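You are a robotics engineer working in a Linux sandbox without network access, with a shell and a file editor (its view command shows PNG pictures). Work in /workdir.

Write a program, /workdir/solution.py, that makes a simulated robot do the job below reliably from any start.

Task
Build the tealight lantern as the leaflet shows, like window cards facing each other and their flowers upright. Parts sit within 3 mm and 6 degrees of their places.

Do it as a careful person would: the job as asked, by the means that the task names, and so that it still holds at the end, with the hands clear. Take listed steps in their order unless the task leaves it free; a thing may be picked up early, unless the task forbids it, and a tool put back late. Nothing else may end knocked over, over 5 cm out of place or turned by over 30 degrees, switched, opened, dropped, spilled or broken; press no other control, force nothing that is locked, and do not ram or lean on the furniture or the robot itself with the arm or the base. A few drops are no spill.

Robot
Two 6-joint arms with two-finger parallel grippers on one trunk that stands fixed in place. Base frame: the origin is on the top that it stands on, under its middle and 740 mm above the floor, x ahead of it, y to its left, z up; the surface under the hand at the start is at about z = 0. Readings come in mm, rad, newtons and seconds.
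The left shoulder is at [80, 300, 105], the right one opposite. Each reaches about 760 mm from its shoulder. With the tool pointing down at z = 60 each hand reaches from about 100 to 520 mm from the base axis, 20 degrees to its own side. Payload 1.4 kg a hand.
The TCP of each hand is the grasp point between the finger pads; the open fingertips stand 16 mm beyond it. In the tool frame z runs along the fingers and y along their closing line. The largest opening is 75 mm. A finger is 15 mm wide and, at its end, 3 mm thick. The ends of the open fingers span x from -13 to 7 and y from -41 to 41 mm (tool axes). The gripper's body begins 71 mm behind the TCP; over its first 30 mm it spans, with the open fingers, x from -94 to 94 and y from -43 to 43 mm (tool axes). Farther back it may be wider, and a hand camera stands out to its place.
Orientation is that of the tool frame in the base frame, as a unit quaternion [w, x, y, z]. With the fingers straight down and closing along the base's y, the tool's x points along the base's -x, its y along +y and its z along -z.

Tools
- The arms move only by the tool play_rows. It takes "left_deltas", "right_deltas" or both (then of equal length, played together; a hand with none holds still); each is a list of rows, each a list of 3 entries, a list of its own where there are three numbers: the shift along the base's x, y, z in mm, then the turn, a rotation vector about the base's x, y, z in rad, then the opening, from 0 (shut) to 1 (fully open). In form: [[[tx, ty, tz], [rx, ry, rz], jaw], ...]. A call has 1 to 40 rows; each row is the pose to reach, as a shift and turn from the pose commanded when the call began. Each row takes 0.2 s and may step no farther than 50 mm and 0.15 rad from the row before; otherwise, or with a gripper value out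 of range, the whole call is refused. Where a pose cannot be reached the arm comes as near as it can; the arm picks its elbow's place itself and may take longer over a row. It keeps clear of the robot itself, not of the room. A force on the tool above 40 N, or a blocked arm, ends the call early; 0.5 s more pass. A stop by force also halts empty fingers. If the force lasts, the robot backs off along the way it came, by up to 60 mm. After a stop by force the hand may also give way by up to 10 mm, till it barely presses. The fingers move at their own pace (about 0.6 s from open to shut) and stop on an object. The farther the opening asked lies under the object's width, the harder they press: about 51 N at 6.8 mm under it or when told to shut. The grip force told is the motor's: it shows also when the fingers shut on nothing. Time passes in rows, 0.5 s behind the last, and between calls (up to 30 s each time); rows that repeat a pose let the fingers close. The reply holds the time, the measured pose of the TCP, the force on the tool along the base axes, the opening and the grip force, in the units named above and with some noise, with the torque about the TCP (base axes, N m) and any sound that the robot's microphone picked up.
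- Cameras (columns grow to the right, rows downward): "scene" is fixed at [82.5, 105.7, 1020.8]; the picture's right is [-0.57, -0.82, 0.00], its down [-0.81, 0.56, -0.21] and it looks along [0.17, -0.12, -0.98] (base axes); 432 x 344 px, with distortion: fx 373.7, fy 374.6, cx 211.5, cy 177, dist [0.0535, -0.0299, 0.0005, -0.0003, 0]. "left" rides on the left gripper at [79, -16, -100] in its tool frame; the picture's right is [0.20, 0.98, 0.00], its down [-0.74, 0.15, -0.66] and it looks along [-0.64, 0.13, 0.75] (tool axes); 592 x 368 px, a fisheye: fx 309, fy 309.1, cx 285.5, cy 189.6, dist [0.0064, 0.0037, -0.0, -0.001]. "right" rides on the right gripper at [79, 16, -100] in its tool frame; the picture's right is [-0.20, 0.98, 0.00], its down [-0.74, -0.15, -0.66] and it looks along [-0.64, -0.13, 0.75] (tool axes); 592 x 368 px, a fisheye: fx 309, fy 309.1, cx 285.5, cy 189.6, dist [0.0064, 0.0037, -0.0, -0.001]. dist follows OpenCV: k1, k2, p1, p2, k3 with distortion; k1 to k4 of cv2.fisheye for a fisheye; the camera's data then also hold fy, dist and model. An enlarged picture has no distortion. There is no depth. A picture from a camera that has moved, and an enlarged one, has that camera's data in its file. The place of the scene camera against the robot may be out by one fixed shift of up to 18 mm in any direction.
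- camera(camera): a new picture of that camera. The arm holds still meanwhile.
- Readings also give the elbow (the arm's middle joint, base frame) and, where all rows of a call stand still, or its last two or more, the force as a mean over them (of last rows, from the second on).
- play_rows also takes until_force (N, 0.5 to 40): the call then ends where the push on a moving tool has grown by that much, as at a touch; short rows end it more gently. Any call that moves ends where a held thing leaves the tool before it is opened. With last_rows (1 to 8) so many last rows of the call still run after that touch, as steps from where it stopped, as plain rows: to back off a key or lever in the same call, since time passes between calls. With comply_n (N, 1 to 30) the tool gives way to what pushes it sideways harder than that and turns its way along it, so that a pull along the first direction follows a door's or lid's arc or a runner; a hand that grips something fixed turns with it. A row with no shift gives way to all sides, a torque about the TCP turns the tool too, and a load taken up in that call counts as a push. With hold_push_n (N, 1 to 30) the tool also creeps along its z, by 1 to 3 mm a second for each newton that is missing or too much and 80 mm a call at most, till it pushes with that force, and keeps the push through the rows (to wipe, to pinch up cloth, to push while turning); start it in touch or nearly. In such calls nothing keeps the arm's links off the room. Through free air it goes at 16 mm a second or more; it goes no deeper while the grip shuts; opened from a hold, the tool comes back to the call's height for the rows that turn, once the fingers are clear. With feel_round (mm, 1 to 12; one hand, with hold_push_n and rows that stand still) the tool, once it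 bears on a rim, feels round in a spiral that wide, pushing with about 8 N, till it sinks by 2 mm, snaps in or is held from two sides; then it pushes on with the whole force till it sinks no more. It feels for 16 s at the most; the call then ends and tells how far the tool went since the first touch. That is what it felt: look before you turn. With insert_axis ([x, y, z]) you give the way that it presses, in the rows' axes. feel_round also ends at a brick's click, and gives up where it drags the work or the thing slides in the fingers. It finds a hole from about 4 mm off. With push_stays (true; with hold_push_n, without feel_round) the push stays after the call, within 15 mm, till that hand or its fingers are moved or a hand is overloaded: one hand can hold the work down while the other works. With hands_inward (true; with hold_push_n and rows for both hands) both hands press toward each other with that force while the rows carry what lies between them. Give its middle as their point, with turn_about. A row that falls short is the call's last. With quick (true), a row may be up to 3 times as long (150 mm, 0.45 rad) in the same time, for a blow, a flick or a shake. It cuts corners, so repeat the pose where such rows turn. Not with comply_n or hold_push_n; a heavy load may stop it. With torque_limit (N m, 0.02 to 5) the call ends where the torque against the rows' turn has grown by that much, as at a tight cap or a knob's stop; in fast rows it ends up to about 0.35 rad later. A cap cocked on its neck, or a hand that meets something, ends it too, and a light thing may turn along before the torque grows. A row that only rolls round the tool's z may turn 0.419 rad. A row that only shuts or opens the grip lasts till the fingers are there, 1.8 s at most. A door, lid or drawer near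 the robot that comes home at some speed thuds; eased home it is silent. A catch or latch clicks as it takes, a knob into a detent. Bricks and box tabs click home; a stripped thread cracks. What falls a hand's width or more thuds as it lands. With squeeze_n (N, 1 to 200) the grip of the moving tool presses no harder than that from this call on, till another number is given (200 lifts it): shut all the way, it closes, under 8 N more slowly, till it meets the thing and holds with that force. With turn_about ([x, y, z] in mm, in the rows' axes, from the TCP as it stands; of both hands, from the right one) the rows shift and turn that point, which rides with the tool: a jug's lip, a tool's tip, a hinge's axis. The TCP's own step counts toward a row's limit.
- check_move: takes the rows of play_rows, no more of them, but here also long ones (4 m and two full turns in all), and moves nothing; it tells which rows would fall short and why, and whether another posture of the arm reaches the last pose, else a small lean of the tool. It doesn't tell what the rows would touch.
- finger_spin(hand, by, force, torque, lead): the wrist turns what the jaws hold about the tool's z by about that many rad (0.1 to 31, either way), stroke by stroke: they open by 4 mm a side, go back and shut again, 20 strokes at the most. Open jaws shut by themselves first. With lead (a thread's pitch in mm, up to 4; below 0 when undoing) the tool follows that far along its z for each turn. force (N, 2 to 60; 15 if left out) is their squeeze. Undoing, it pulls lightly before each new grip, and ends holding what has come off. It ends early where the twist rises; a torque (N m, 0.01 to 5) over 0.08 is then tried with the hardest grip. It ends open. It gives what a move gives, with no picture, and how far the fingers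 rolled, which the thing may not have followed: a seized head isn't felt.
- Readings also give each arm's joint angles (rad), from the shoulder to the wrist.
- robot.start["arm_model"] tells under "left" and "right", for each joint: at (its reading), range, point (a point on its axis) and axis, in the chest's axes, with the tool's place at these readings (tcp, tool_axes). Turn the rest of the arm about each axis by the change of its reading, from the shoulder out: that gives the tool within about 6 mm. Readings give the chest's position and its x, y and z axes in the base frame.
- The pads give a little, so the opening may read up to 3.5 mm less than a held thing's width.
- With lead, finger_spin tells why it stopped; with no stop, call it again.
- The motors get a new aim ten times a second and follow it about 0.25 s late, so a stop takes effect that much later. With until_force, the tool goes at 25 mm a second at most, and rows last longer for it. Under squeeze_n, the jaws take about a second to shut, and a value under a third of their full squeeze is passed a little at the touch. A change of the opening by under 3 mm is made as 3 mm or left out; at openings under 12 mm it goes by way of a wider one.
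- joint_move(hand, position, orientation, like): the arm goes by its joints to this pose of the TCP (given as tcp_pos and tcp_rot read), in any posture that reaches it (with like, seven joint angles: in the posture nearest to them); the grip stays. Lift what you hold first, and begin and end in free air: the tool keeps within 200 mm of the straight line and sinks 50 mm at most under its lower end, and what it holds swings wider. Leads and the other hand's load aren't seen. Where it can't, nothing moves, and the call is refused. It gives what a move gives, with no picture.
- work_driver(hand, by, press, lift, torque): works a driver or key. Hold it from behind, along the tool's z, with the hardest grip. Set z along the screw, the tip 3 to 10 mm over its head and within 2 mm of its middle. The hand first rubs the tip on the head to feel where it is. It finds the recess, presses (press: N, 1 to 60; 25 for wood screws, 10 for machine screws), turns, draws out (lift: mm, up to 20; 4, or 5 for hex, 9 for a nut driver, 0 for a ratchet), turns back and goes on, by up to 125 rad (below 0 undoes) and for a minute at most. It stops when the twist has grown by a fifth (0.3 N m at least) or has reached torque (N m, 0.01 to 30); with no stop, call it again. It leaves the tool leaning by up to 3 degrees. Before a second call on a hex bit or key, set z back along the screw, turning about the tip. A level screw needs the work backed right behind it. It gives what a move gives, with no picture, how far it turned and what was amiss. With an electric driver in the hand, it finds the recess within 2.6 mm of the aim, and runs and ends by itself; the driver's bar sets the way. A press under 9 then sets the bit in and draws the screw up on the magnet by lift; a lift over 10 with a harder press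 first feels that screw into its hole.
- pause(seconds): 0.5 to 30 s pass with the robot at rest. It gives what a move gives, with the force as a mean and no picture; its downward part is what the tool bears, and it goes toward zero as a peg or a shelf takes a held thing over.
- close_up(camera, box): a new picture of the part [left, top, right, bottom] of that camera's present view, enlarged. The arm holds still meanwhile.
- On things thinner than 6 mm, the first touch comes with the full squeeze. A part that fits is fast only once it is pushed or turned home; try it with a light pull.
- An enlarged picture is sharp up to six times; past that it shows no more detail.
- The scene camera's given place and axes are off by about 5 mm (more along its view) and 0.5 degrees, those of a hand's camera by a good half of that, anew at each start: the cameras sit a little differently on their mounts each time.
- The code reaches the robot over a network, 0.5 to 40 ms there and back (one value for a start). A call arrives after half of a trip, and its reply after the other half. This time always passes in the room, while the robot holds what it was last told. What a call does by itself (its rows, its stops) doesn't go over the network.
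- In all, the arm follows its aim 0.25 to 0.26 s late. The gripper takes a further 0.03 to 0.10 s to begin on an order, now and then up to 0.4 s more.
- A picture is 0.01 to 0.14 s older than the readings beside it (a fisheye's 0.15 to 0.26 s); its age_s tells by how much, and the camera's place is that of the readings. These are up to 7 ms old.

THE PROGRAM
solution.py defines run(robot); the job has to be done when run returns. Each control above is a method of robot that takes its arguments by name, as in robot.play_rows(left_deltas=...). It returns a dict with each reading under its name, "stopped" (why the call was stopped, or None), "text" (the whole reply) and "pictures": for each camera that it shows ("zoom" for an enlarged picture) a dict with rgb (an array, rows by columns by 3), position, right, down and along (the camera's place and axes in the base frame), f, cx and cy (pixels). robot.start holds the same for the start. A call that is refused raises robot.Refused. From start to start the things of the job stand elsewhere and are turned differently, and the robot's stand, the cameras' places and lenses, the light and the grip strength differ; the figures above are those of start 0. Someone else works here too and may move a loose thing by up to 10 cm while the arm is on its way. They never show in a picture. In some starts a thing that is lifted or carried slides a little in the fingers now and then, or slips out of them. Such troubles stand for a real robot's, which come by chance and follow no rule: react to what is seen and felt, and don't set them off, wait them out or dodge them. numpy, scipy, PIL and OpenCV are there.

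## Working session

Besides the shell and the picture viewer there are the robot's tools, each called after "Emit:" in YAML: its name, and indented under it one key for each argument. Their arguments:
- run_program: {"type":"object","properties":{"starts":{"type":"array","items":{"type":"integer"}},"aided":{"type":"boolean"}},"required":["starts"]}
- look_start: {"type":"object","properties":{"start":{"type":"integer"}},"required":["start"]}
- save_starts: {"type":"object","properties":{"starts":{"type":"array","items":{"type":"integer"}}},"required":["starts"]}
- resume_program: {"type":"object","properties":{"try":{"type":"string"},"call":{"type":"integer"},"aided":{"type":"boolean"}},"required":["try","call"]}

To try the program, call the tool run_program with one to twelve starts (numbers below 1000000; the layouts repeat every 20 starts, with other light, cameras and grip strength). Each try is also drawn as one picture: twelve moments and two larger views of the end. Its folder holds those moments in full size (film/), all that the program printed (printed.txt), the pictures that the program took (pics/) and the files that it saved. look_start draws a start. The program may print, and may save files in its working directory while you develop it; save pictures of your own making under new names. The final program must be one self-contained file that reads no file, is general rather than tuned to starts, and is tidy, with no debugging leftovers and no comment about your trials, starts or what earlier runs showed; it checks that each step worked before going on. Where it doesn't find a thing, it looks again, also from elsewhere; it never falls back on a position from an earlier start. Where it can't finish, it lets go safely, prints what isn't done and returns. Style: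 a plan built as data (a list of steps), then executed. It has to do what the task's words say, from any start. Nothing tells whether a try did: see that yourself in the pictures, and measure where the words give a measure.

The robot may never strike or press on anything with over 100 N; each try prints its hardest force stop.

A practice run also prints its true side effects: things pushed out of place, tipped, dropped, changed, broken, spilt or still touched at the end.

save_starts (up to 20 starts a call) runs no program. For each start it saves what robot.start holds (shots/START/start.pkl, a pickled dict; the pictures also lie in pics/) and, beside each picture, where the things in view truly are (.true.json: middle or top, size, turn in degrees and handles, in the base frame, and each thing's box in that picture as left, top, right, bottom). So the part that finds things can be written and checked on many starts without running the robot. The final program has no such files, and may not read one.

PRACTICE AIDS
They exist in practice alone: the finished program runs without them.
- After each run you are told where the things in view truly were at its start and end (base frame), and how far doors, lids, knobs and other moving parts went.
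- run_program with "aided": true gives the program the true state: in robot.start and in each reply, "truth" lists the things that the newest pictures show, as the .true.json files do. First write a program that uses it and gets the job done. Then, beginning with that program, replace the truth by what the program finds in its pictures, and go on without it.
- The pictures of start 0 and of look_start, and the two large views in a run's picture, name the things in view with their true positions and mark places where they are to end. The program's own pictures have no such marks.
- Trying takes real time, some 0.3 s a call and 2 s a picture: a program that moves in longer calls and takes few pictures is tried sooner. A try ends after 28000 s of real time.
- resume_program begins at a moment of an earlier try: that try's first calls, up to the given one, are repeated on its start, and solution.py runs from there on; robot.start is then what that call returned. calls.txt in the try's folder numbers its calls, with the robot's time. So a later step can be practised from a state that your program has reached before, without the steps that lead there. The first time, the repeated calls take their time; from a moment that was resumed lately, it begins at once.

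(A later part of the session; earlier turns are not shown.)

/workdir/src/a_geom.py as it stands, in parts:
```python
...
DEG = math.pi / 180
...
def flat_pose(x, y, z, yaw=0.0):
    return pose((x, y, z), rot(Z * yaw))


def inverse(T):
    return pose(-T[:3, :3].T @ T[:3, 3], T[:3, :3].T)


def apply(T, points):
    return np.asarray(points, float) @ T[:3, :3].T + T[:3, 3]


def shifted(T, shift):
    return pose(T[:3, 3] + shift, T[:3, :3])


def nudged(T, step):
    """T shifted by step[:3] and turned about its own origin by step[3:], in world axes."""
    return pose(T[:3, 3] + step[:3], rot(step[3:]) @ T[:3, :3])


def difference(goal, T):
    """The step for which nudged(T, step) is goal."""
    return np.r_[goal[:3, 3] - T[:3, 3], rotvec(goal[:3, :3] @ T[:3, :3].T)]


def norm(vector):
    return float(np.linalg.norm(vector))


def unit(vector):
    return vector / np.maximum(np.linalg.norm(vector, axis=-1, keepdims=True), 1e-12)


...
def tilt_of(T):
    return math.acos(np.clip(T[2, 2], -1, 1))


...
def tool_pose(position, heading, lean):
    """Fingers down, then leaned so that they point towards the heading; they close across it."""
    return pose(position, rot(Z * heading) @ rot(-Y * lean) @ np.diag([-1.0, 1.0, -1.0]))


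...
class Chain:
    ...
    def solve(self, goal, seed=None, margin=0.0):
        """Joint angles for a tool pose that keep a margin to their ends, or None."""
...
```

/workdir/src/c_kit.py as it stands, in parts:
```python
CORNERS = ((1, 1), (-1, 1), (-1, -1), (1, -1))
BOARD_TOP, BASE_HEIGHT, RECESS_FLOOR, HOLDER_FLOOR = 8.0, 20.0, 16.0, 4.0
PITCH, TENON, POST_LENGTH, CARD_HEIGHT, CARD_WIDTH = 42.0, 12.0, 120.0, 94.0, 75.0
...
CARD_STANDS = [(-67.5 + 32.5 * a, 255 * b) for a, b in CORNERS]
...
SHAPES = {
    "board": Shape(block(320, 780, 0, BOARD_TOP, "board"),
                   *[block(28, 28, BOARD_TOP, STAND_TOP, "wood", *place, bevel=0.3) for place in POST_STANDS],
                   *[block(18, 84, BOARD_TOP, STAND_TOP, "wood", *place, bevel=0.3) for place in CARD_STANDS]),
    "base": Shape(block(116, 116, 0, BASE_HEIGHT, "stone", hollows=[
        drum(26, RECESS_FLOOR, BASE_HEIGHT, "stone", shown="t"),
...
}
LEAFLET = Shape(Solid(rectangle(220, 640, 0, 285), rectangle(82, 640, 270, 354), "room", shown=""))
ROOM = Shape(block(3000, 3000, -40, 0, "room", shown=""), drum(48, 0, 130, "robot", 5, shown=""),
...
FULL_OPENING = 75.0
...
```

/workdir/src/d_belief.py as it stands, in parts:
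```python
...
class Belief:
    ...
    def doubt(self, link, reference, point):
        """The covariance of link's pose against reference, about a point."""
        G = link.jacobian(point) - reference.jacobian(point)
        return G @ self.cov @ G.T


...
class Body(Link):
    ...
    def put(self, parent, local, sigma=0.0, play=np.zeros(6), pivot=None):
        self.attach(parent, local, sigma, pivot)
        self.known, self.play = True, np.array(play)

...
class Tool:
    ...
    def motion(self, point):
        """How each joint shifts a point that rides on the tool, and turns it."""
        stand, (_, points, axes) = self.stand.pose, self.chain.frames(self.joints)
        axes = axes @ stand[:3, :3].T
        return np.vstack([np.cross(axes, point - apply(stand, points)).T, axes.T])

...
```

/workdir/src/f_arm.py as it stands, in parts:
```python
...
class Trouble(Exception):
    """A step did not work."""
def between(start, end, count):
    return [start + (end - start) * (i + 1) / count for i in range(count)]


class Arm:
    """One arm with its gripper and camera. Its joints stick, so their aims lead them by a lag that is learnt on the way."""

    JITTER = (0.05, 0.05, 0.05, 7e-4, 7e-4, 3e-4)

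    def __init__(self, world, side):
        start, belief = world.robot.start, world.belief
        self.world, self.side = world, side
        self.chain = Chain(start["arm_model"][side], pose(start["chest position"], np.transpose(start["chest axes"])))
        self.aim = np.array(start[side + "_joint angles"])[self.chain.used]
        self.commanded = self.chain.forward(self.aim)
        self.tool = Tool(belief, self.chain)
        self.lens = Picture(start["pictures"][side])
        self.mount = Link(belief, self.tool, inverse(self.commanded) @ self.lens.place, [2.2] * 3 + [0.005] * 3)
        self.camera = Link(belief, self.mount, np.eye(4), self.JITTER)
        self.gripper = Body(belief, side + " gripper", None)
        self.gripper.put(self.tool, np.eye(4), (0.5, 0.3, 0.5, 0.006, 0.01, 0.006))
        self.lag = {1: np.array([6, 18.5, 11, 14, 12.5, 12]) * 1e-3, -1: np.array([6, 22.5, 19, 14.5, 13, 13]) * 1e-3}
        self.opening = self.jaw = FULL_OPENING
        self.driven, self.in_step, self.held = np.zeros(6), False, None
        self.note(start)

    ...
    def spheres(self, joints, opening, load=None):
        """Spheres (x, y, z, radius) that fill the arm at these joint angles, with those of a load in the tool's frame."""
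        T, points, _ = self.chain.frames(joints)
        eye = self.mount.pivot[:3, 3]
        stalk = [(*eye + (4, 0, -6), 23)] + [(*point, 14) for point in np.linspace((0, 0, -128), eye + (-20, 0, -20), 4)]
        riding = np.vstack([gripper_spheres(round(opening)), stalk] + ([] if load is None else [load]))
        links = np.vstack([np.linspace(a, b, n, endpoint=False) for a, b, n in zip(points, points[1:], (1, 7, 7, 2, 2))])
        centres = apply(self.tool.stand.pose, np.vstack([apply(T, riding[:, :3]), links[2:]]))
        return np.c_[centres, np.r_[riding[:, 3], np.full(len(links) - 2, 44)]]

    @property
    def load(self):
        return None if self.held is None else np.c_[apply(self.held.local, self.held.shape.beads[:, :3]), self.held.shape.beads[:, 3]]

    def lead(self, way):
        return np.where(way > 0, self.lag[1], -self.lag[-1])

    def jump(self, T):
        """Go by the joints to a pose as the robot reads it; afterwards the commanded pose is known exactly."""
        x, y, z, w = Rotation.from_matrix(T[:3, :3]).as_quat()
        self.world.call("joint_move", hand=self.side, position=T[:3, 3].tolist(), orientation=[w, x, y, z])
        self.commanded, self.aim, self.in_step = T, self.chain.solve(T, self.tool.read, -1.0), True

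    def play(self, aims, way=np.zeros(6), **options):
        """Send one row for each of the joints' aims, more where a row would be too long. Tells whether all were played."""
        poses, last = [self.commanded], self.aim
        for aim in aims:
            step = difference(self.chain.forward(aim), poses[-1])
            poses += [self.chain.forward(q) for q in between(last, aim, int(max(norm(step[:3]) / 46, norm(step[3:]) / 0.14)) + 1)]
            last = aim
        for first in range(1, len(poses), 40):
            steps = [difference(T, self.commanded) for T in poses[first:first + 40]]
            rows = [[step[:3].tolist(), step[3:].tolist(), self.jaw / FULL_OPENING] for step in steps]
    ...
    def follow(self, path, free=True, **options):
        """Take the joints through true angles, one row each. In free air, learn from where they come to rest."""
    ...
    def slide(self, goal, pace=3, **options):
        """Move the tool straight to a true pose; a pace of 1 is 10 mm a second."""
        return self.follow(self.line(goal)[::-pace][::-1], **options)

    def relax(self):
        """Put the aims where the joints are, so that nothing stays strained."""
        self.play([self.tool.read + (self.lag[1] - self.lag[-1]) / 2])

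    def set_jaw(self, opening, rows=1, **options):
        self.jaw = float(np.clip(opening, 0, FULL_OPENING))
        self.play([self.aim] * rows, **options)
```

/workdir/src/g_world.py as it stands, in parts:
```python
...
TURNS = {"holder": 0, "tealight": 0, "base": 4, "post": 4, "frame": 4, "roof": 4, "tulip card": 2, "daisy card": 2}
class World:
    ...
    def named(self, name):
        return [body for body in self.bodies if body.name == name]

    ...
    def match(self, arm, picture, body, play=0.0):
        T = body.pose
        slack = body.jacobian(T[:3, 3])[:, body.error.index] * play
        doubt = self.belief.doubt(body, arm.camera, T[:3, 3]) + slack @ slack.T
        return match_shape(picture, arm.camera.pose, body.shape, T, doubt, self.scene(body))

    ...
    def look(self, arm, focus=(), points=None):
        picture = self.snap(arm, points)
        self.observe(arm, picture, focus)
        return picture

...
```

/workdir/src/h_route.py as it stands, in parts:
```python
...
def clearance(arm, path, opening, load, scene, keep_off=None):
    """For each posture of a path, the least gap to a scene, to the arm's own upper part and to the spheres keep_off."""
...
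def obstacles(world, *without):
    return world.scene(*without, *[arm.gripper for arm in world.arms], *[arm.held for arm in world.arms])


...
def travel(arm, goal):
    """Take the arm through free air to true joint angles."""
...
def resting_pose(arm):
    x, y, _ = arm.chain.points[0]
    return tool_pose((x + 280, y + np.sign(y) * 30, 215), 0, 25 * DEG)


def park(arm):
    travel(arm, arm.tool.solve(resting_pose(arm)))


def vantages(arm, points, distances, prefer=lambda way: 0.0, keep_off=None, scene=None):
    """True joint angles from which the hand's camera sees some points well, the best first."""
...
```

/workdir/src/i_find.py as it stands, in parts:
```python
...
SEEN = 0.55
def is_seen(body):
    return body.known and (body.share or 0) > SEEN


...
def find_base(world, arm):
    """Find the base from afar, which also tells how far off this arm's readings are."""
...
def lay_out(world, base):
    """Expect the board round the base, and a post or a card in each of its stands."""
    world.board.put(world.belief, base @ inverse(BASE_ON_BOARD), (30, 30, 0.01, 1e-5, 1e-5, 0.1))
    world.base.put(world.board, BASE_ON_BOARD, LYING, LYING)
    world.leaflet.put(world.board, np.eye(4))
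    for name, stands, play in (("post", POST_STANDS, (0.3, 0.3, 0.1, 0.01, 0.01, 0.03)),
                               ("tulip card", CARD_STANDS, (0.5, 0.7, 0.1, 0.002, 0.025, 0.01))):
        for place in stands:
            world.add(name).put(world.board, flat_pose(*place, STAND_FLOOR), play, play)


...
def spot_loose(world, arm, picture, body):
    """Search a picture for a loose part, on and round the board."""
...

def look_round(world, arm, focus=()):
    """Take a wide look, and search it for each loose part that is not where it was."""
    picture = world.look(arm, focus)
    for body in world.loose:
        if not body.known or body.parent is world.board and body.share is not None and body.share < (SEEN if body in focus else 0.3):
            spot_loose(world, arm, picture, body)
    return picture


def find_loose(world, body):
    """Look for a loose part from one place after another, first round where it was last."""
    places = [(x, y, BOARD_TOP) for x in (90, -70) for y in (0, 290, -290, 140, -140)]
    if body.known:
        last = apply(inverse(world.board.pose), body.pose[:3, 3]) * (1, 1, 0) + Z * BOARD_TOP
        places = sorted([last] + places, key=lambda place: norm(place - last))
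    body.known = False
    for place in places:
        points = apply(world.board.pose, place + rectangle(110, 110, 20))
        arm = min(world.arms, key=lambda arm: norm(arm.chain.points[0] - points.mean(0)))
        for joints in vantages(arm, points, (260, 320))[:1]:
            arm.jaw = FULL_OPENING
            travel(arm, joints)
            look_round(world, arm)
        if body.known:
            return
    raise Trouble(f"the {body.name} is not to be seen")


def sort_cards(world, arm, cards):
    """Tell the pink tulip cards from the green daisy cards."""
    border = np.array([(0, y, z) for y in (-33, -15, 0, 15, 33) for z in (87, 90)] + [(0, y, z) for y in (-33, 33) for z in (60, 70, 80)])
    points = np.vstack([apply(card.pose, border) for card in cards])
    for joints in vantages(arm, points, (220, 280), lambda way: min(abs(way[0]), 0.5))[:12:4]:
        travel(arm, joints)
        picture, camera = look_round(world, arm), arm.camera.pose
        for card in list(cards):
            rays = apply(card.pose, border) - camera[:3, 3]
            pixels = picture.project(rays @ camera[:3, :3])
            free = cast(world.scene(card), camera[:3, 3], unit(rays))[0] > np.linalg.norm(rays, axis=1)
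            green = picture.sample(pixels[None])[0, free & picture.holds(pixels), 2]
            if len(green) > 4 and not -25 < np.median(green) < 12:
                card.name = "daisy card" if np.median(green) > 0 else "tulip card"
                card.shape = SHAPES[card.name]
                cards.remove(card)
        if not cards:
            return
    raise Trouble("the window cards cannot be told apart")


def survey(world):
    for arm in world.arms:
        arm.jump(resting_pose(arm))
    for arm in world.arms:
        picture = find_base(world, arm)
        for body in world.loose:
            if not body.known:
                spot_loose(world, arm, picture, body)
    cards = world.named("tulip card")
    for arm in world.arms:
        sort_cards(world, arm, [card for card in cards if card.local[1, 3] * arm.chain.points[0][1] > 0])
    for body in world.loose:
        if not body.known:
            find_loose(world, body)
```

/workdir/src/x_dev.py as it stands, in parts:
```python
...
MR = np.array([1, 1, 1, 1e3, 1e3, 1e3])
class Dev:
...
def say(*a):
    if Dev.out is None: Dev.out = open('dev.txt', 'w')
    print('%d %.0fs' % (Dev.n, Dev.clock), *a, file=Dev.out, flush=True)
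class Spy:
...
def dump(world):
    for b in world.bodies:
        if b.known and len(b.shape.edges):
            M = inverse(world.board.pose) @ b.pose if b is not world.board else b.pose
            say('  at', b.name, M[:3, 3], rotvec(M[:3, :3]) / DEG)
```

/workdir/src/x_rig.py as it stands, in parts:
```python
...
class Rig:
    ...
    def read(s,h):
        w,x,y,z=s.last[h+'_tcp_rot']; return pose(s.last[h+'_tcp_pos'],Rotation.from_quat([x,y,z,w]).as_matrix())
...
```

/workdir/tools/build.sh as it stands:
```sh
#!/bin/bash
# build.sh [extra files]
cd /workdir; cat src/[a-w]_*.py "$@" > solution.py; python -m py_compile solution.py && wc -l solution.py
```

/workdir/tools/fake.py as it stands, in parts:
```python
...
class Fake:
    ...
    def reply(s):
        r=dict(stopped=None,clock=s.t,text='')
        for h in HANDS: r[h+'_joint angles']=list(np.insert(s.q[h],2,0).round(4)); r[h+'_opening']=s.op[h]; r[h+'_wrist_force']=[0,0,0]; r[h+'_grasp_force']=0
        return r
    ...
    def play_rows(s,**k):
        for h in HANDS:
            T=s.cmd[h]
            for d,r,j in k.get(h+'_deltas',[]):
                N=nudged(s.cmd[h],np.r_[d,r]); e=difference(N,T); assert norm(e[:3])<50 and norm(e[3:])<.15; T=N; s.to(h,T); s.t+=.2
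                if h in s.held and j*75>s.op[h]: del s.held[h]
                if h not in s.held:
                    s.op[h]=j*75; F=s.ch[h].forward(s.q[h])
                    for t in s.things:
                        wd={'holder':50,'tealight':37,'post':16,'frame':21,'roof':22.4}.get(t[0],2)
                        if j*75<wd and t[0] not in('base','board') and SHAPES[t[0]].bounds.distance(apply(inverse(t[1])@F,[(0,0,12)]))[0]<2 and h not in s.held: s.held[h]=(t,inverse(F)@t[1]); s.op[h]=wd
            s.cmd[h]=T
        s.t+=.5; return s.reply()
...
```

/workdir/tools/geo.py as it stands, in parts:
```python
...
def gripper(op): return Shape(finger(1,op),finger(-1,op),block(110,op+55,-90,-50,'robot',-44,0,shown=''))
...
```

View /workdir/pics/m.png

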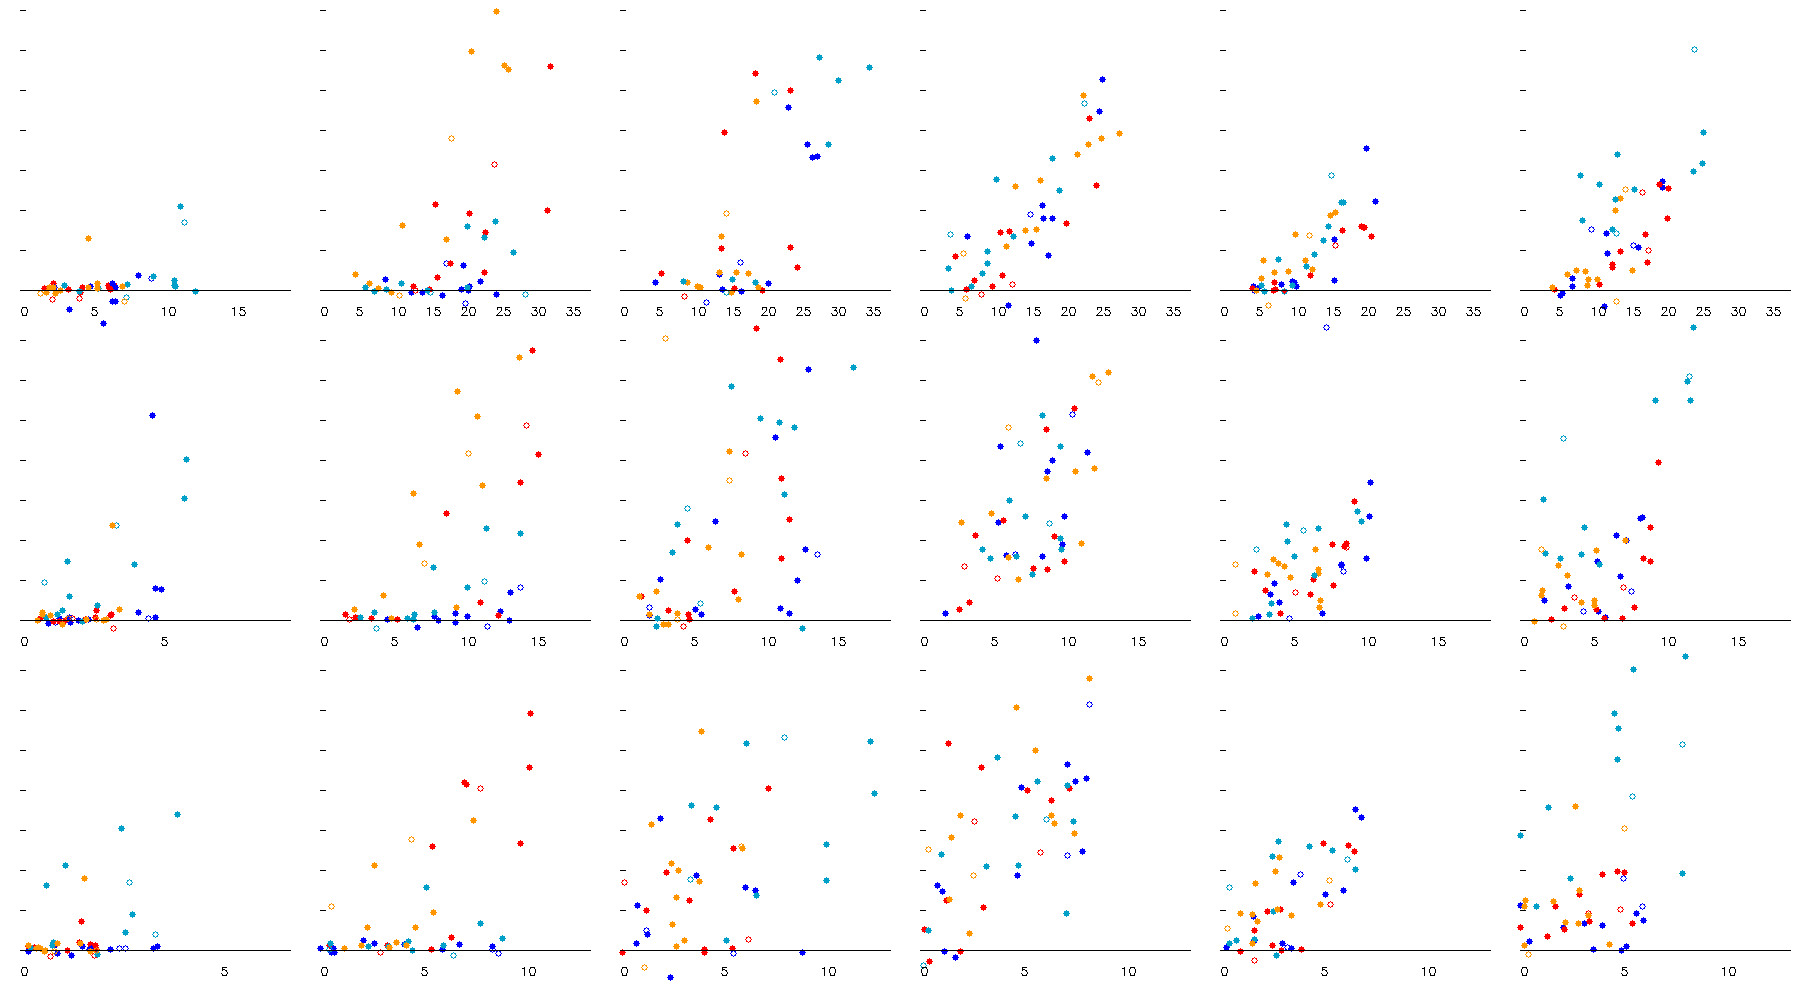

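```bash
cd /workdir
python - <<'E'
s=open('src/f_arm.py').read()
s=s.replace('''    def relax(self):
        """Put the aims where the joints are, so that nothing stays strained."""
        self.play([self.tool.read + (self.lag[1] - self.lag[-1]) / 2])
''','''    @property
    def at_ease(self):
        """The aims under which the joints stay where they are with no strain."""
        return self.tool.read + (self.lag[1] - self.lag[-1]) / 2

    def tap(self, change):
        """Turn joints by a few thousandths of a radian each, with one short pull."""
        way = np.sign(change)
        pull = np.abs(way) * self.lead(way) + way * np.where(way > 0, self.breakaway[1], self.breakaway[-1]) + change / self.TAP_GAIN
        self.play([self.at_ease + pull, self.at_ease, self.at_ease], way)

    def learn_tap(self, wanted, achieved):
        for sign, breakaway in self.breakaway.items():
            breakaway += np.clip(0.5 * sign * (wanted - achieved) / self.TAP_GAIN, -0.003, 0.003) * (wanted * sign > 0)
''')
s=s.replace("    JITTER = (0.05, 0.05, 0.05, 7e-4, 7e-4, 3e-4)\n","    JITTER = (0.05, 0.05, 0.05, 7e-4, 7e-4, 3e-4)\n    TAP_GAIN = 0.36\n")
s=s.replace("        self.opening = self.jaw = FULL_OPENING\n","        self.breakaway = {sign: np.array([10, 16, 14, 4, 7, 6]) * 1e-3 for sign in self.lag}\n        self.opening = self.jaw = FULL_OPENING\n")
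open('src/f_arm.py','w').write(s)

s=open('src/i_find.py').read()
a=s.index('def sort_cards'); b=s.index('def survey')
s=s[:a]+'''def sort_cards(world, arm, picture):
    """Tell by their colour which of the cards in a picture are tulips and which are daisies."""
    for card in world.named("card"):
        shares = {}
        for name in CARDS:
            card.shape = SHAPES[name]
            found = world.match(arm, picture, card)
            shares[name] = found.share if found and found.score / found.share > 30 else 0.0
        worse, better = sorted(CARDS, key=shares.get)
        card.shape = SHAPES[better]
        if shares[better] > max(0.75, shares[worse] + 0.3):
            card.name = better


def find_card(world, card):
    points = apply(card.pose, [(0, y, z) for y in (-35, 0, 35) for z in (40, CARD_HEIGHT)])
    arm = nearest_arm(world, card.middle)
    for joints in vantages(arm, points, (220, 280), lambda way: min(abs(way[0]), 0.5))[:12:4]:
        travel(arm, joints)
        look_round(world, arm)
        if card.name in CARDS:
            return
    raise Trouble("the window cards cannot be told apart")


def survey(world):
    for arm in world.arms:
        arm.jump(resting_pose(arm))
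    for arm in world.arms:
        search_picture(world, arm, find_base(world, arm))
    while world.named("card"):
        find_card(world, world.named("card")[0])
    for body in world.loose:
        if not body.known:
            find_loose(world, body)

'''
s=s.replace('("tulip card", CARD_STANDS','("card", CARD_STANDS')
a=s.index('def look_round'); b=s.index('def find_loose')
s=s[:a]+'''def search_picture(world, arm, picture, focus=()):
    """Search a wide picture for the loose parts that are not yet found or not where they were."""
    sort_cards(world, arm, picture)
    for body in world.loose:
        if not body.known or body.parent is world.board and body.share is not None and body.share < (SEEN if body in focus else 0.3):
            spot_loose(world, arm, picture, body)


def look_round(world, arm, focus=()):
    search_picture(world, arm, world.look(arm, focus), focus)


def nearest_arm(world, point):
    return min(world.arms, key=lambda arm: norm(arm.chain.points[0] - point))


'''+s[b:]
s=s.replace("        arm = min(world.arms, key=lambda arm: norm(arm.chain.points[0] - points.mean(0)))","        arm = nearest_arm(world, points.mean(0))")
s=s.replace("found.share if found and found.score / found.share > 30 else 0.0","found.share if found else 0.0")
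open('src/i_find.py','w').write(s)
s=open('src/c_kit.py').read()
s=s.replace('LEAFLET =','SHAPES["card"] = SHAPES["tulip card"]\nCARDS = ("tulip card", "daisy card")\nLEAFLET =')
open('src/c_kit.py','w').write(s)
E
cat > src/j_pick.py <<'E'

# ---------------------------------------------------------------- picking a part up

# How a part is held: its width, the opening beforehand, the points on it (each with the tool's heading) that come to lie
# at the point pad of the tool, the leans to try, and how far the hand goes straight up from its old and its new place.
Hold = namedtuple("Hold", "width opening spots pad leans rise_from rise_to")
CARD_HOLD = Hold(2, 24, [((0, y, 85), 90) for y in (6, 14)], (0, 0, 7), range(15, 56, 5), 32, 118)
HOLDS = {
    "holder": Hold(50, 70, [((0, 0, 17), 0)], (0, 0, 8), (0, 10, 20, 30), 70, 45),
    "tealight": Hold(37, 56, [((0, 0, 13), 0)], (0.5, 0, 12.5), (0, 10, 20, 30), 70, 45),
    "post": Hold(16, 38, [((0, 0, 97), 0)], (-1, 0, 5), range(15, 41, 5), 46, 44),
    "tulip card": CARD_HOLD,
    "daisy card": CARD_HOLD,
    "frame": Hold(21, 42, [((0, y, 8), 0) for y in (-41.5, 41.5)], (0.5, 0, 10), range(0, 36, 5), 70, 35),
    "roof": Hold(22, 50, [((0, 0, 49), 0)], (0, 0, 9), range(10, 41, 5), 55, 35),
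}
Grasp = namedtuple("Grasp", "merit arm grip turn_from turn_to")


def like_turns(part):
    count = TURNS[part.name] or 18
    return [flat_pose(0, 0, 0, 2 * math.pi * i / count) for i in range(count)]


def site_merit(arm, T, rise, opening, scene):
    """How freely the hand can go straight up from a pose: below zero if it touches something, None if out of reach."""
    path = [None]
    for height in (rise, rise / 2, rise / 4, 0):
        path.append(arm.tool.solve(shifted(T, Z * height), path[-1], 0.035))
        if path[-1] is None:
            return None
    gap = clearance(arm, path[1:], opening, None, scene).min()
    slack = min(arm.chain.slack(joints - arm.tool.offset.value) for joints in path[1:])
    return min(gap, 5 + gap / 5, 9) + 20 * min(slack - 0.12, 0) - norm(T[:2, 3] - arm.chain.points[0][:2]) / 150 + 2


def best_turn(arm, part, place, grip, rise, opening, scene):
    merits = [(site_merit(arm, place @ turn @ grip, rise, opening, scene), turn) for turn in like_turns(part)]
    return max((entry for entry in merits if entry[0] is not None), key=lambda entry: entry[0], default=(None, None))


def choose_grasp(world, part, seat):
    """The arm and the grip that suit both the place where a part is and the place where it goes."""
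    hold, grasps = HOLDS[part.name], []
    scene = obstacles(world, part, world.board, world.base if part.parent is not world.board else None)
    scene_there = obstacles(world, part, world.board, world.base, seat.parent)
    headings = range(0, 90, 15) if part.name == "roof" else [0]
    for arm, (spot, heading), extra, lean in itertools.product(world.arms, hold.spots, headings, hold.leans):
        grip = tool_pose(spot, (heading + extra) * DEG, lean * DEG) @ pose(-np.array(hold.pad))
        there, turn_to = best_turn(arm, part, seat.pose, grip, hold.rise_to, hold.width + 12, scene_there)
        if there is not None:
            here, turn_from = best_turn(arm, part, part.pose, grip, hold.rise_from, hold.opening, scene)
            if here is not None:
                grasps.append(Grasp(here + there + min(here, there) - lean / 8, arm, grip, turn_from, turn_to))
    if not grasps:
        raise Trouble(f"the {part.name} is out of reach")
    return max(grasps, key=lambda grasp: grasp.merit)


def wrist_change(arm, point, error, turn_weight):
    """The turns of the three wrist joints that best undo an error (a step about a point) in x, y and yaw."""
    weights = np.array([1, 1, 0.03, 5, 5, turn_weight])
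    J = arm.tool.motion(point)[:, 3:] * weights[:, None]
    return np.r_[0, 0, 0, np.linalg.solve(J.T @ J + 25 * np.eye(3), J.T @ (error * weights))]


def hover_over(world, part, grasp):
    """Bring the open hand over a part and look. Tells whether the part is still about where it was."""
    arm, hold, before = grasp.arm, HOLDS[part.name], part.pose
    arm.jaw = hold.opening
    travel(arm, arm.tool.solve(shifted(before @ grasp.turn_from @ grasp.grip, Z * hold.rise_from)))
    look_round(world, arm, [part])
    change = difference(part.pose, before)
    return is_seen(part) and norm(change[:3]) < 6 and norm(change[3:]) < 0.1


def close_in(world, part, grasp):
    """Lower the open fingers round a part, looking on the way. Tells whether the part stayed."""
    arm, hold = grasp.arm, HOLDS[part.name]
    for height, pace in ((0.45 * hold.rise_from, 5), (0, 3), (0, 1), (0, 1), (0, 1)):
        arm.slide(shifted(part.pose @ grasp.turn_from @ grasp.grip, Z * height), pace)
        world.look(arm, [part])
        if not is_seen(part):
            return False
        error = apply(inverse(arm.tool.pose) @ part.pose @ grasp.turn_from @ grasp.grip, hold.pad) - hold.pad
        say('  close', height, error)
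        if (np.abs(error) < (2.5, 1.5, 1.5)).all():
            break
    return True


def take_hold(arm, part, grasp):
    """Note that a part now rides in the fingers, which have squared it between them."""
    pad, local = pose(HOLDS[part.name].pad), inverse(arm.tool.pose) @ part.pose
    planned = inverse(grasp.turn_from @ grasp.grip)
    off = difference(inverse(pad) @ local @ inverse(planned) @ pad, np.eye(4)) * (1, 0, 1, 0, 1, 0)
    local = pad @ nudged(np.eye(4), off) @ inverse(pad) @ inverse(grasp.grip)
    part.put(arm.tool, local, (0.8, 0.5, 0.8, 0.02, 0.03, 0.02), (2, 0.3, 2, 0.015, 0.04, 0.015), pad)
    arm.held = part


def is_gripped(arm):
    width = HOLDS[arm.held.name].width
    return width - 5 < arm.opening < width + 4


def pick(world, part, seat):
    """Take a part and lift it clear. Gives the grasp that was used."""
    hold = HOLDS[part.name]
    for _ in range(4):
        grasp = choose_grasp(world, part, seat)
        arm = grasp.arm
        say('grasp', part.name, arm.side, 'merit %.1f lean %.0f' % (grasp.merit, 180 - tilt_of(grasp.grip) / DEG))
        park(world.other(arm))
        if hover_over(world, part, grasp):
            if close_in(world, part, grasp):
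                break
            arm.slide(shifted(part.pose @ grasp.turn_from @ grasp.grip, Z * hold.rise_from))
        if not is_seen(part):
            find_loose(world, part)
    else:
        raise Trouble(f"the {part.name} does not stay in its place")
    arm.aim = arm.at_ease
    arm.set_jaw(0, 4)
    take_hold(arm, part, grasp)
    say('  opening', arm.opening, Dev.reply[arm.side + '_grasp_force'])
    arm.slide(shifted(arm.tool.pose, Z * hold.rise_from), 2)
    world.look(arm, [part])
    say('  held', part.error.value * MR, arm.opening)
    if not is_gripped(arm):
        raise Trouble(f"the {part.name} is not in the fingers")
    return grasp

E
cat > src/k_place.py <<'E'

# ---------------------------------------------------------------- putting a part in its place

class Seat(namedtuple("Seat", "parent local")):
    @property
    def pose(self):
        return self.parent.pose @ self.local


# How a part goes in: the heights over its seat at which it has to find its way, each with the misses allowed there
# (x, y in the seat's axes, yaw), and the height at which it is let go.
Entry = namedtuple("Entry", "gates release")
CARD_ENTRY = Entry([(108, (1.0, 0.3, 0.015)), (96, (0.3, 1.0, 0.005))], 0)
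ENTRIES = {
    "holder": Entry([(4, (0.5, 0.5, 1))], 0),
    "tealight": Entry([(22, (1, 1, 1))], 14),
    "post": Entry([(12, (0.22, 0.22, 0.02))], 0),
    "tulip card": CARD_ENTRY,
    "daisy card": CARD_ENTRY,
    "frame": Entry([(12, (0.3, 0.3, 0.005))], 0),
    "roof": Entry([(8, (0.5, 0.5, 0.01))], 0),
}


def key_points(part, seat, height):
    """The points, on a part's way in, where it first meets what takes it."""
    foot = part.shape.corners[part.shape.corners[:, 2] < part.shape.low[2] + 0.1]
    return apply(seat.pose, foot + Z * height)


def offset_from(part, seat):
    """Where a part is against its seat, in the seat's axes."""
    return difference(inverse(seat.pose) @ part.pose, np.eye(4))


def look_close(world, arms, part, seat, height):
    points = key_points(part, seat, height)
    points = np.vstack([points + shift for shift in 25 * np.vstack([np.eye(3), -np.eye(3)])] + [apply(part.pose, part.shape.corners)])
    for arm in arms:
        world.look(arm, [part, seat.parent], points)
        say('    off', offset_from(part, seat) * MR, 'sd', np.sqrt(np.diag(world.belief.doubt(part, seat.parent, part.pose[:3, 3]))) * MR)


def aim_at(world, arm, eyes, seat, height, allowed):
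    """Hold a part just over a gate, and turn the wrist till lowering the shoulder will take it through."""
    part, wanted = arm.held, None
    for _ in range(12):
        look_close(world, eyes, part, seat, height)
        if wanted is not None:
            arm.learn_tap(wanted, arm.tool.joints - before)
            say('    tap', wanted[3:] * 1e3, (arm.tool.joints - before) * 1e3)
        before, wanted = arm.tool.joints, None
        error = difference(shifted(seat.pose, Z * height), part.pose)
        sinking = arm.tool.motion(part.pose[:3, 3])[:, 1]
        gap, miss = -error[2], error - sinking * error[2] / sinking[2]
        local = np.r_[(miss[:3] @ seat.pose[:3, :3])[:2], miss[5]]
        say('  aim gap %.1f' % gap, local * (1, 1, 1e3))
        if not 0.8 < gap < 7 or norm(miss[:2]) > 3.5 or norm(miss[3:5]) > 0.03:
            arm.slide(shifted(seat.pose, Z * height + 3.5 * sinking[:3] / sinking[2]) @ inverse(part.local), 1)
        elif (np.abs(local) < allowed).all():
            return gap / -sinking[2], 1 / -sinking[2]
        else:
            change = wrist_change(arm, part.pose[:3, 3], miss, min(allowed[:2]) / allowed[2])
            wanted = np.where(np.abs(change) > 4e-4, np.clip(change, -0.012, 0.012), 0)
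            arm.tap(wanted)
    raise Trouble(f"the {part.name} does not come to lie over its place")


def insert(world, arm, eyes, seat):
    part, entry = arm.held, ENTRIES[arm.held.name]
    for height, allowed in entry.gates:
        for _ in range(5):
            arm.slide(shifted(seat.pose, Z * (height + 3.5)) @ inverse(part.local), 2)
            to_touch, per_mm = aim_at(world, arm, eyes, seat, height, allowed)
            start = arm.tool.joints
            arm.follow(between(start, start + np.eye(6)[1] * (to_touch + 4 * per_mm), 4), free=False)
            look_close(world, eyes, part, seat, height)
            say('  sunk', height - offset_from(part, seat)[2], Dev.reply[arm.side + '_wrist_force'])
            if offset_from(part, seat)[2] < height - 1.5:
                break
        else:
            raise Trouble(f"the {part.name} does not go in")
    arm.slide(shifted(seat.pose, Z * (entry.release or -2)) @ inverse(part.local), 1 if height < 30 else 2, free=False)
    look_close(world, eyes, part, seat, 0)
    say('  down', offset_from(part, seat) * MR, Dev.reply[arm.side + '_wrist_force'])


def let_go(world, arm, seat):
    part, hold = arm.held, HOLDS[arm.held.name]
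    arm.play([arm.at_ease] * 2)
    arm.set_jaw(hold.width + 12, 2)
    arm.held = None
    play = (0.5, 0.5, 0.5, 0.01, 0.01, 0.02)
    part.put(seat.parent, seat.local, play, play)
    arm.slide(shifted(arm.tool.pose, Z * min(hold.rise_from, hold.rise_to)), 3)


def watch(world, arm, part, seat):
    """Put the other hand where its camera sees a part go in from the side."""
    other, hold = world.other(arm), HOLDS[part.name]
    height = ENTRIES[part.name].gates[0][0]
    poses = [shifted(seat.pose, Z * rise) @ inverse(part.local) for rise in (height, 0, hold.rise_to)]
    keep_off = np.vstack([arm.spheres(arm.tool.solve(T, arm.tool.joints, -1), arm.opening, arm.load) for T in poses])
    points = key_points(part, seat, height + 2)
    own = unit(points.mean(0) - (poses[0] @ arm.mount.local)[:3, 3])
    scene = obstacles(world) + [(arm.gripper.shape, poses[0])]
    for joints in vantages(other, points, (240, 290, 350), lambda way: 0.6 * min(norm(np.cross(way, own)), 0.85), keep_off, scene)[:1]:
        other.jaw = FULL_OPENING
        travel(other, joints)
        world.look(other)
        return [arm, other]
    return [arm]


def fit_part(world, part, seat):
    grasp = pick(world, part, Seat(seat.parent, shifted(seat.local, Z * ENTRIES[part.name].release)))
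    arm, seat = grasp.arm, Seat(seat.parent, seat.local @ grasp.turn_to)
    travel(arm, arm.tool.solve(shifted(seat.pose, Z * HOLDS[part.name].rise_to) @ inverse(part.local), margin=-0.02))
    eyes = watch(world, arm, part, seat)
    look_close(world, eyes[:1], part, seat, ENTRIES[part.name].gates[0][0])
    insert(world, arm, eyes, seat)
    let_go(world, arm, seat)
    look_close(world, eyes, part, seat, 0)
    say('done', part.name, offset_from(part, seat) * MR)

E
cat > src/x_exp6.py <<'E'
def run(robot):
    world=World(Spy(robot))
    try:
        survey(world); base=world.base; holder,tea,frame,roof=world.loose
        fit_part(world,holder,Seat(base,pose(Z*RECESS_FLOOR)))
        fit_part(world,tea,Seat(holder,pose(Z*HOLDER_FLOOR)))
        for (a,b),post in sorted(zip(CORNERS,world.named('post')),key=lambda e:-e[0][0]):
            fit_part(world,post,Seat(base,pose((a*PITCH,b*PITCH,BASE_HEIGHT-TENON))))
        for a,card in zip((1,-1),world.named('tulip card')): fit_part(world,card,Seat(base,flat_pose(a*PITCH,0,BASE_HEIGHT)))
        for a,card in zip((1,-1),world.named('daisy card')): fit_part(world,card,Seat(base,flat_pose(0,a*PITCH,BASE_HEIGHT,math.pi/2)))
        fit_part(world,frame,Seat(base,pose(Z*115)))
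        fit_part(world,roof,Seat(frame,pose(Z*5)))
    except Exception: say(traceback.format_exc())
    dump(world); say('pics',Dev.pics)
E
export OMP_NUM_THREADS=1 OPENBLAS_NUM_THREADS=1; tools/build.sh src/x_dev.py src/x_exp6.py && (timeout 200 python tools/fake.py 1 >/tmp/o.txt 2>&1; grep -v "look\|  at " /tmp/fake/dev.txt | cut -c1-150 | head -70; grep -c LIMIT /tmp/o.txt)
```

```text
1482 solution.py
6 9s grasp holder left merit 24.3 lean 0
11 21s   close 31.5 [-0.83  0.64 31.3 ]
13 24s   close 0 [ 0.84 -0.11  0.15]
14 25s   opening 50 0
16 29s   held [-0.16 -0.04  0.17 -0.52 -1.43 15.41] 50
20 38s     off [ -1.37  -0.61  45.16  -0.26   0.65 -10.25] sd [0.12 0.11 0.11 2.1  2.52 3.73]
22 41s     off [ 0.19  0.29  7.41  0.18  0.46 -1.89] sd [0.1  0.07 0.18 1.81 2.   3.03]
23 41s     off [ 0.28  0.29  7.17  1.16  0.26 -2.15] sd [0.06 0.06 0.06 1.36 1.45 2.89]
23 41s   aim gap 3.2 [ 0.31 -0.72  2.16]
25 42s     off [  1.2   -3.56   7.23 -15.68  -1.72  -6.49] sd [0.08 0.06 0.12 1.33 1.36 2.47]
26 42s     off [  1.2   -3.56   7.2  -15.54  -1.37  -7.01] sd [0.05 0.05 0.05 1.13 1.15 2.41]
26 42s     tap [-2.55 -2.08  0.  ] [  0.71   0.43  -0.08 -10.85 -12.09  -0.16]
26 42s   aim gap 3.2 [-0.62  3.13  7.01]
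28 43s     off [ -0.41   1.32   7.37   3.     2.78 -21.34] sd [0.08 0.05 0.12 1.24 1.21 2.21]
29 43s     off [ -0.41   1.32   7.3    3.29   3.   -21.56] sd [0.05 0.05 0.05 1.06 1.05 2.17]
29 43s     tap [ 8.52 10.61 -3.5 ] [  0.64  -0.71   1.55  13.48  12.84 -11.56]
29 43s   aim gap 3.3 [ 1.02 -1.77 21.57]
31 44s     off [  1.12  -3.38   7.25 -15.33  -1.24 -16.19] sd [0.07 0.05 0.12 1.15 1.08 2.08]
32 44s     off [  1.13  -3.37   7.21 -15.53  -1.05 -16.5 ] sd [0.05 0.05 0.05 1.   0.96 2.04]
32 44s     tap [-6.91 -3.99  1.41] [  0.65  -0.52   0.14 -14.53 -12.66   8.47]
32 44s   aim gap 3.2 [-0.54  2.94 16.51]
34 45s     off [ -0.5    1.46   7.43   2.98   3.12 -30.56] sd [0.07 0.05 0.11 1.07 1.01 1.89]
35 45s     off [ -0.52   1.46   7.35   3.18   3.34 -30.76] sd [0.05 0.05 0.05 0.95 0.91 1.87]
35 45s     tap [ 7.9  10.12 -3.09] [  1.04  -0.6    0.8   13.87  12.68 -11.69]
35 45s   aim gap 3.3 [ 1.14 -1.92 30.77]
37 46s     off [  1.03  -3.15   7.27 -15.49  -0.93 -26.88] sd [0.07 0.06 0.12 1.05 0.96 1.85]
38 46s     off [  1.03  -3.14   7.24 -15.27  -0.97 -26.99] sd [0.05 0.05 0.05 0.92 0.88 1.82]
38 46s     tap [-7.56 -4.2   1.73] [  0.26   0.23  -0.22 -14.08 -12.42   6.56]
38 46s   aim gap 3.2 [-0.44  2.7  26.99]
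40 47s     off [ -0.59   1.56   7.43   3.38   3.43 -36.17] sd [0.07 0.05 0.11 1.   0.93 1.71]
41 47s     off [ -0.59   1.56   7.36   3.55   3.54 -36.42] sd [0.05 0.05 0.04 0.89 0.85 1.69]
41 47s     tap [ 7.11  9.51 -2.66] [ 0.49 -0.49  0.6  14.2  12.67 -7.69]
41 47s   aim gap 3.4 [ 1.21 -2.02 36.43]
43 48s     off [  1.23  -2.57   7.23 -13.47  -2.07 -34.35] sd [0.07 0.06 0.12 1.01 0.91 1.71]
44 48s     off [  1.22  -2.56   7.19 -13.33  -1.98 -34.49] sd [0.05 0.06 0.05 0.89 0.83 1.69]
44 48s     tap [-8.01 -4.38  1.87] [  0.5   -0.02  -0.05 -14.28 -10.54   4.01]
44 48s   aim gap 3.2 [-0.63  2.12 34.5 ]
46 50s     off [ -0.09   1.63   7.32   4.51   1.26 -38.13] sd [0.07 0.05 0.1  0.96 0.88 1.58]
47 50s     off [ -0.1    1.63   7.26   4.64   1.42 -38.27] sd [0.05 0.05 0.04 0.86 0.81 1.56]
47 50s     tap [ 6.49  6.62 -1.8 ] [ 0.33 -0.25  0.32 12.85 12.67 -2.24]
47 50s   aim gap 3.3 [ 0.7  -2.08 38.28]
49 51s     off [  0.75  -2.14   7.3  -11.93  -0.25 -38.49] sd [0.07 0.05 0.11 0.97 0.87 1.56]
50 51s     off [  0.74  -2.14   7.26 -11.7   -0.27 -38.61] sd [0.05 0.05 0.04 0.86 0.8  1.55]
50 51s     tap [-6.57 -6.15  2.01] [  0.44   0.05  -0.11 -10.75 -12.32   1.45]
50 51s   aim gap 3.3 [-0.14  1.69 38.62]
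52 52s     off [  1.5    0.4    7.09   0.41  -4.93 -40.42] sd [0.07 0.05 0.11 0.94 0.87 1.5 ]
53 52s     off [  1.5    0.4    7.02   0.43  -4.84 -40.57] sd [0.05 0.05 0.04 0.85 0.79 1.49]
53 52s     tap [ 4.08  6.38 -1.49] [ 0.43 -0.24  0.22  3.05 12.5  -0.87]
53 52s   aim gap 3.0 [-0.94 -0.81 40.58]
55 53s     off [  0.45  -1.1    7.32  -7.27   0.39 -41.56] sd [0.07 0.05 0.1  0.93 0.84 1.46]
56 53s     off [  0.44  -1.1    7.28  -7.31   0.53 -41.72] sd [0.05 0.05 0.04 0.84 0.77 1.45]
56 53s     tap [ 1.16 -6.08  1.22] [ 0.34  0.07 -0.09 -0.07 -9.42  0.11]
56 53s   aim gap 3.3 [ 0.16  0.65 41.73]
57 54s Traceback (most recent call last):
  File "/workdir/solution.py", line 1473, in run
    fit_part(world,holder,Seat(base,pose(Z*RECESS_FLOOR)))
    ~~~~~~~~^^^^^^^^^^^^^^^^^^^^^^^^^^^^^^^^^^^^^^^^^^^^^^
  File "/workdir/solution.py", line 1423, in fit_part
    insert(world, arm, eyes, seat)
    ~~~~~~^^^^^^^^^^^^^^^^^^^^^^^^
  File "/workdir/solution.py", line 1376, in insert
    to_touch, per_mm = aim_at(world, arm, eyes, seat, height, allowed)
                       ~~~~~~^^^^^^^^^^^^^^^^^^^^^^^^^^^^^^^^^^^^^^^^^
  File "/workdir/solution.py", line 1368, in aim_at
    raise Trouble(f"the {part.name} does not come to lie over its place")
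Trouble: the holder does not come to lie over its place

57 54s pics 32
0
```

Emit:
run_program:
  starts: [1,9]
  aided: true

```text
start 1: the program ran to its end; ended at 204 s after 103 calls; force stops 0; side effects: lantern cup is still touched; picture: runs/010_start1/film.png
truly, at the start (base frame, mm): lantern base middle [315.0, 76.0, 18.0], turned -90.0 degrees; frosted holder middle [434.0, 201.0, 21.0], turned -126.0 degrees; cherry tealight middle [481.0, -28.0, 17.0], turned -32.0 degrees; grooved post middle [275.0, 216.0, 70.0], turned -90.0 degrees; grooved post middle [355.0, 216.0, 70.0], turned -90.0 degrees; grooved post middle [275.0, -64.0, 70.0], turned -90.0 degrees; grooved post middle [355.0, -64.0, 70.0], turned -90.0 degrees; tulip window card middle [250.0, 331.0, 57.0], turned -90.0 degrees; tulip window card middle [250.0, -179.0, 57.0], turned -90.0 degrees; daisy window card middle [315.0, 331.0, 57.0], turned -90.0 degrees; daisy window card middle [315.0, -179.0, 57.0], turned -90.0 degrees; square frame middle [432.0, 358.0, 15.0], turned -117.0 degrees; lantern roof middle [431.0, -221.0, 39.0], turned 5.0 degrees; blue project board middle [350.0, 76.0, 11.0], turned -90.0 degrees; leaflet middle [634.0, 50.0, 133.0], turned -90.0 degrees
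truly, at the end (base frame, mm): lantern base middle [315.0, 76.0, 18.0], turned -90.0 degrees; frosted holder middle [394.0, -248.0, 130.0], turned 154.0 degrees; cherry tealight middle [397.0, -248.0, 129.0], turned -80.0 degrees; grooved post middle [275.0, 216.0, 70.0], turned -90.0 degrees; grooved post middle [354.0, 216.0, 70.0], turned -90.0 degrees; grooved post middle [275.0, -64.0, 70.0], turned -90.0 degrees; grooved post middle [354.0, -64.0, 70.0], turned -90.0 degrees; tulip window card middle [255.0, 331.0, 57.0], turned -90.0 degrees; tulip window card middle [245.0, -179.0, 57.0], turned -90.0 degrees; daisy window card middle [320.0, 331.0, 57.0], turned -90.0 degrees; daisy window card middle [320.0, -179.0, 57.0], turned -90.0 degrees; square frame middle [432.0, 358.0, 15.0], turned -117.0 degrees; lantern roof middle [431.0, -221.0, 39.0], turned 5.0 degrees; blue project board middle [350.0, 76.0, 11.0], turned -90.0 degrees; leaflet middle [634.0, 50.0, 133.0], turned -90.0 degrees

start 9: the program ran to its end; ended at 382 s after 291 calls; force stops 0; side effects: lantern post3 is still touched; picture: runs/010_start9/film.png
truly, at the start (base frame, mm): lantern base middle [266.0, -37.0, 18.0], turned -90.0 degrees; frosted holder middle [407.0, -36.0, 21.0], turned 54.0 degrees; cherry tealight middle [432.0, -120.0, 17.0], turned -132.0 degrees; grooved post middle [225.0, 103.0, 70.0], turned -90.0 degrees; grooved post middle [305.0, 104.0, 70.0], turned -90.0 degrees; grooved post middle [227.0, -177.0, 70.0], turned -90.0 degrees; grooved post middle [307.0, -176.0, 70.0], turned -90.0 degrees; tulip window card middle [200.0, 218.0, 57.0], turned -90.0 degrees; tulip window card middle [204.0, -292.0, 57.0],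 turned -90.0 degrees; daisy window card middle [265.0, 218.0, 57.0], turned -90.0 degrees; daisy window card middle [269.0, -292.0, 57.0], turned -90.0 degrees; square frame middle [371.0, 291.0, 15.0], turned 169.0 degrees; lantern roof middle [359.0, -279.0, 39.0], turned -102.0 degrees; blue project board middle [301.0, -36.0, 11.0], turned -90.0 degrees; leaflet middle [584.0, -50.0, 133.0], turned -90.0 degrees
truly, at the end (base frame, mm): lantern base middle [266.0, -37.0, 18.0], turned -90.0 degrees; frosted holder middle [268.0, -36.0, 36.0], turned 132.0 degrees; cherry tealight middle [266.0, -35.0, 36.0], turned 26.0 degrees; grooved post middle [224.0, 5.0, 76.0], turned -90.0 degrees; grooved post middle [308.0, 6.0, 76.0], turned -180.0 degrees; grooved post middle [225.0, -79.0, 84.0], turned 1.0 degrees; grooved post middle [309.0, -78.0, 76.0], turned -90.0 degrees; tulip window card middle [204.0, 218.0, 57.0], turned -90.0 degrees; tulip window card middle [208.0, -292.0, 57.0], turned -90.0 degrees; daisy window card middle [269.0, 218.0, 57.0], turned -90.0 degrees; daisy window card middle [273.0, -292.0, 57.0], turned -90.0 degrees; square frame middle [371.0, 291.0, 15.0], turned 169.0 degrees; lantern roof middle [359.0, -279.0, 39.0], turned -102.0 degrees; blue project board middle [301.0, -36.0, 11.0], turned -90.0 degrees; leaflet middle [584.0, -50.0, 133.0], turned -90.0 degrees
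```

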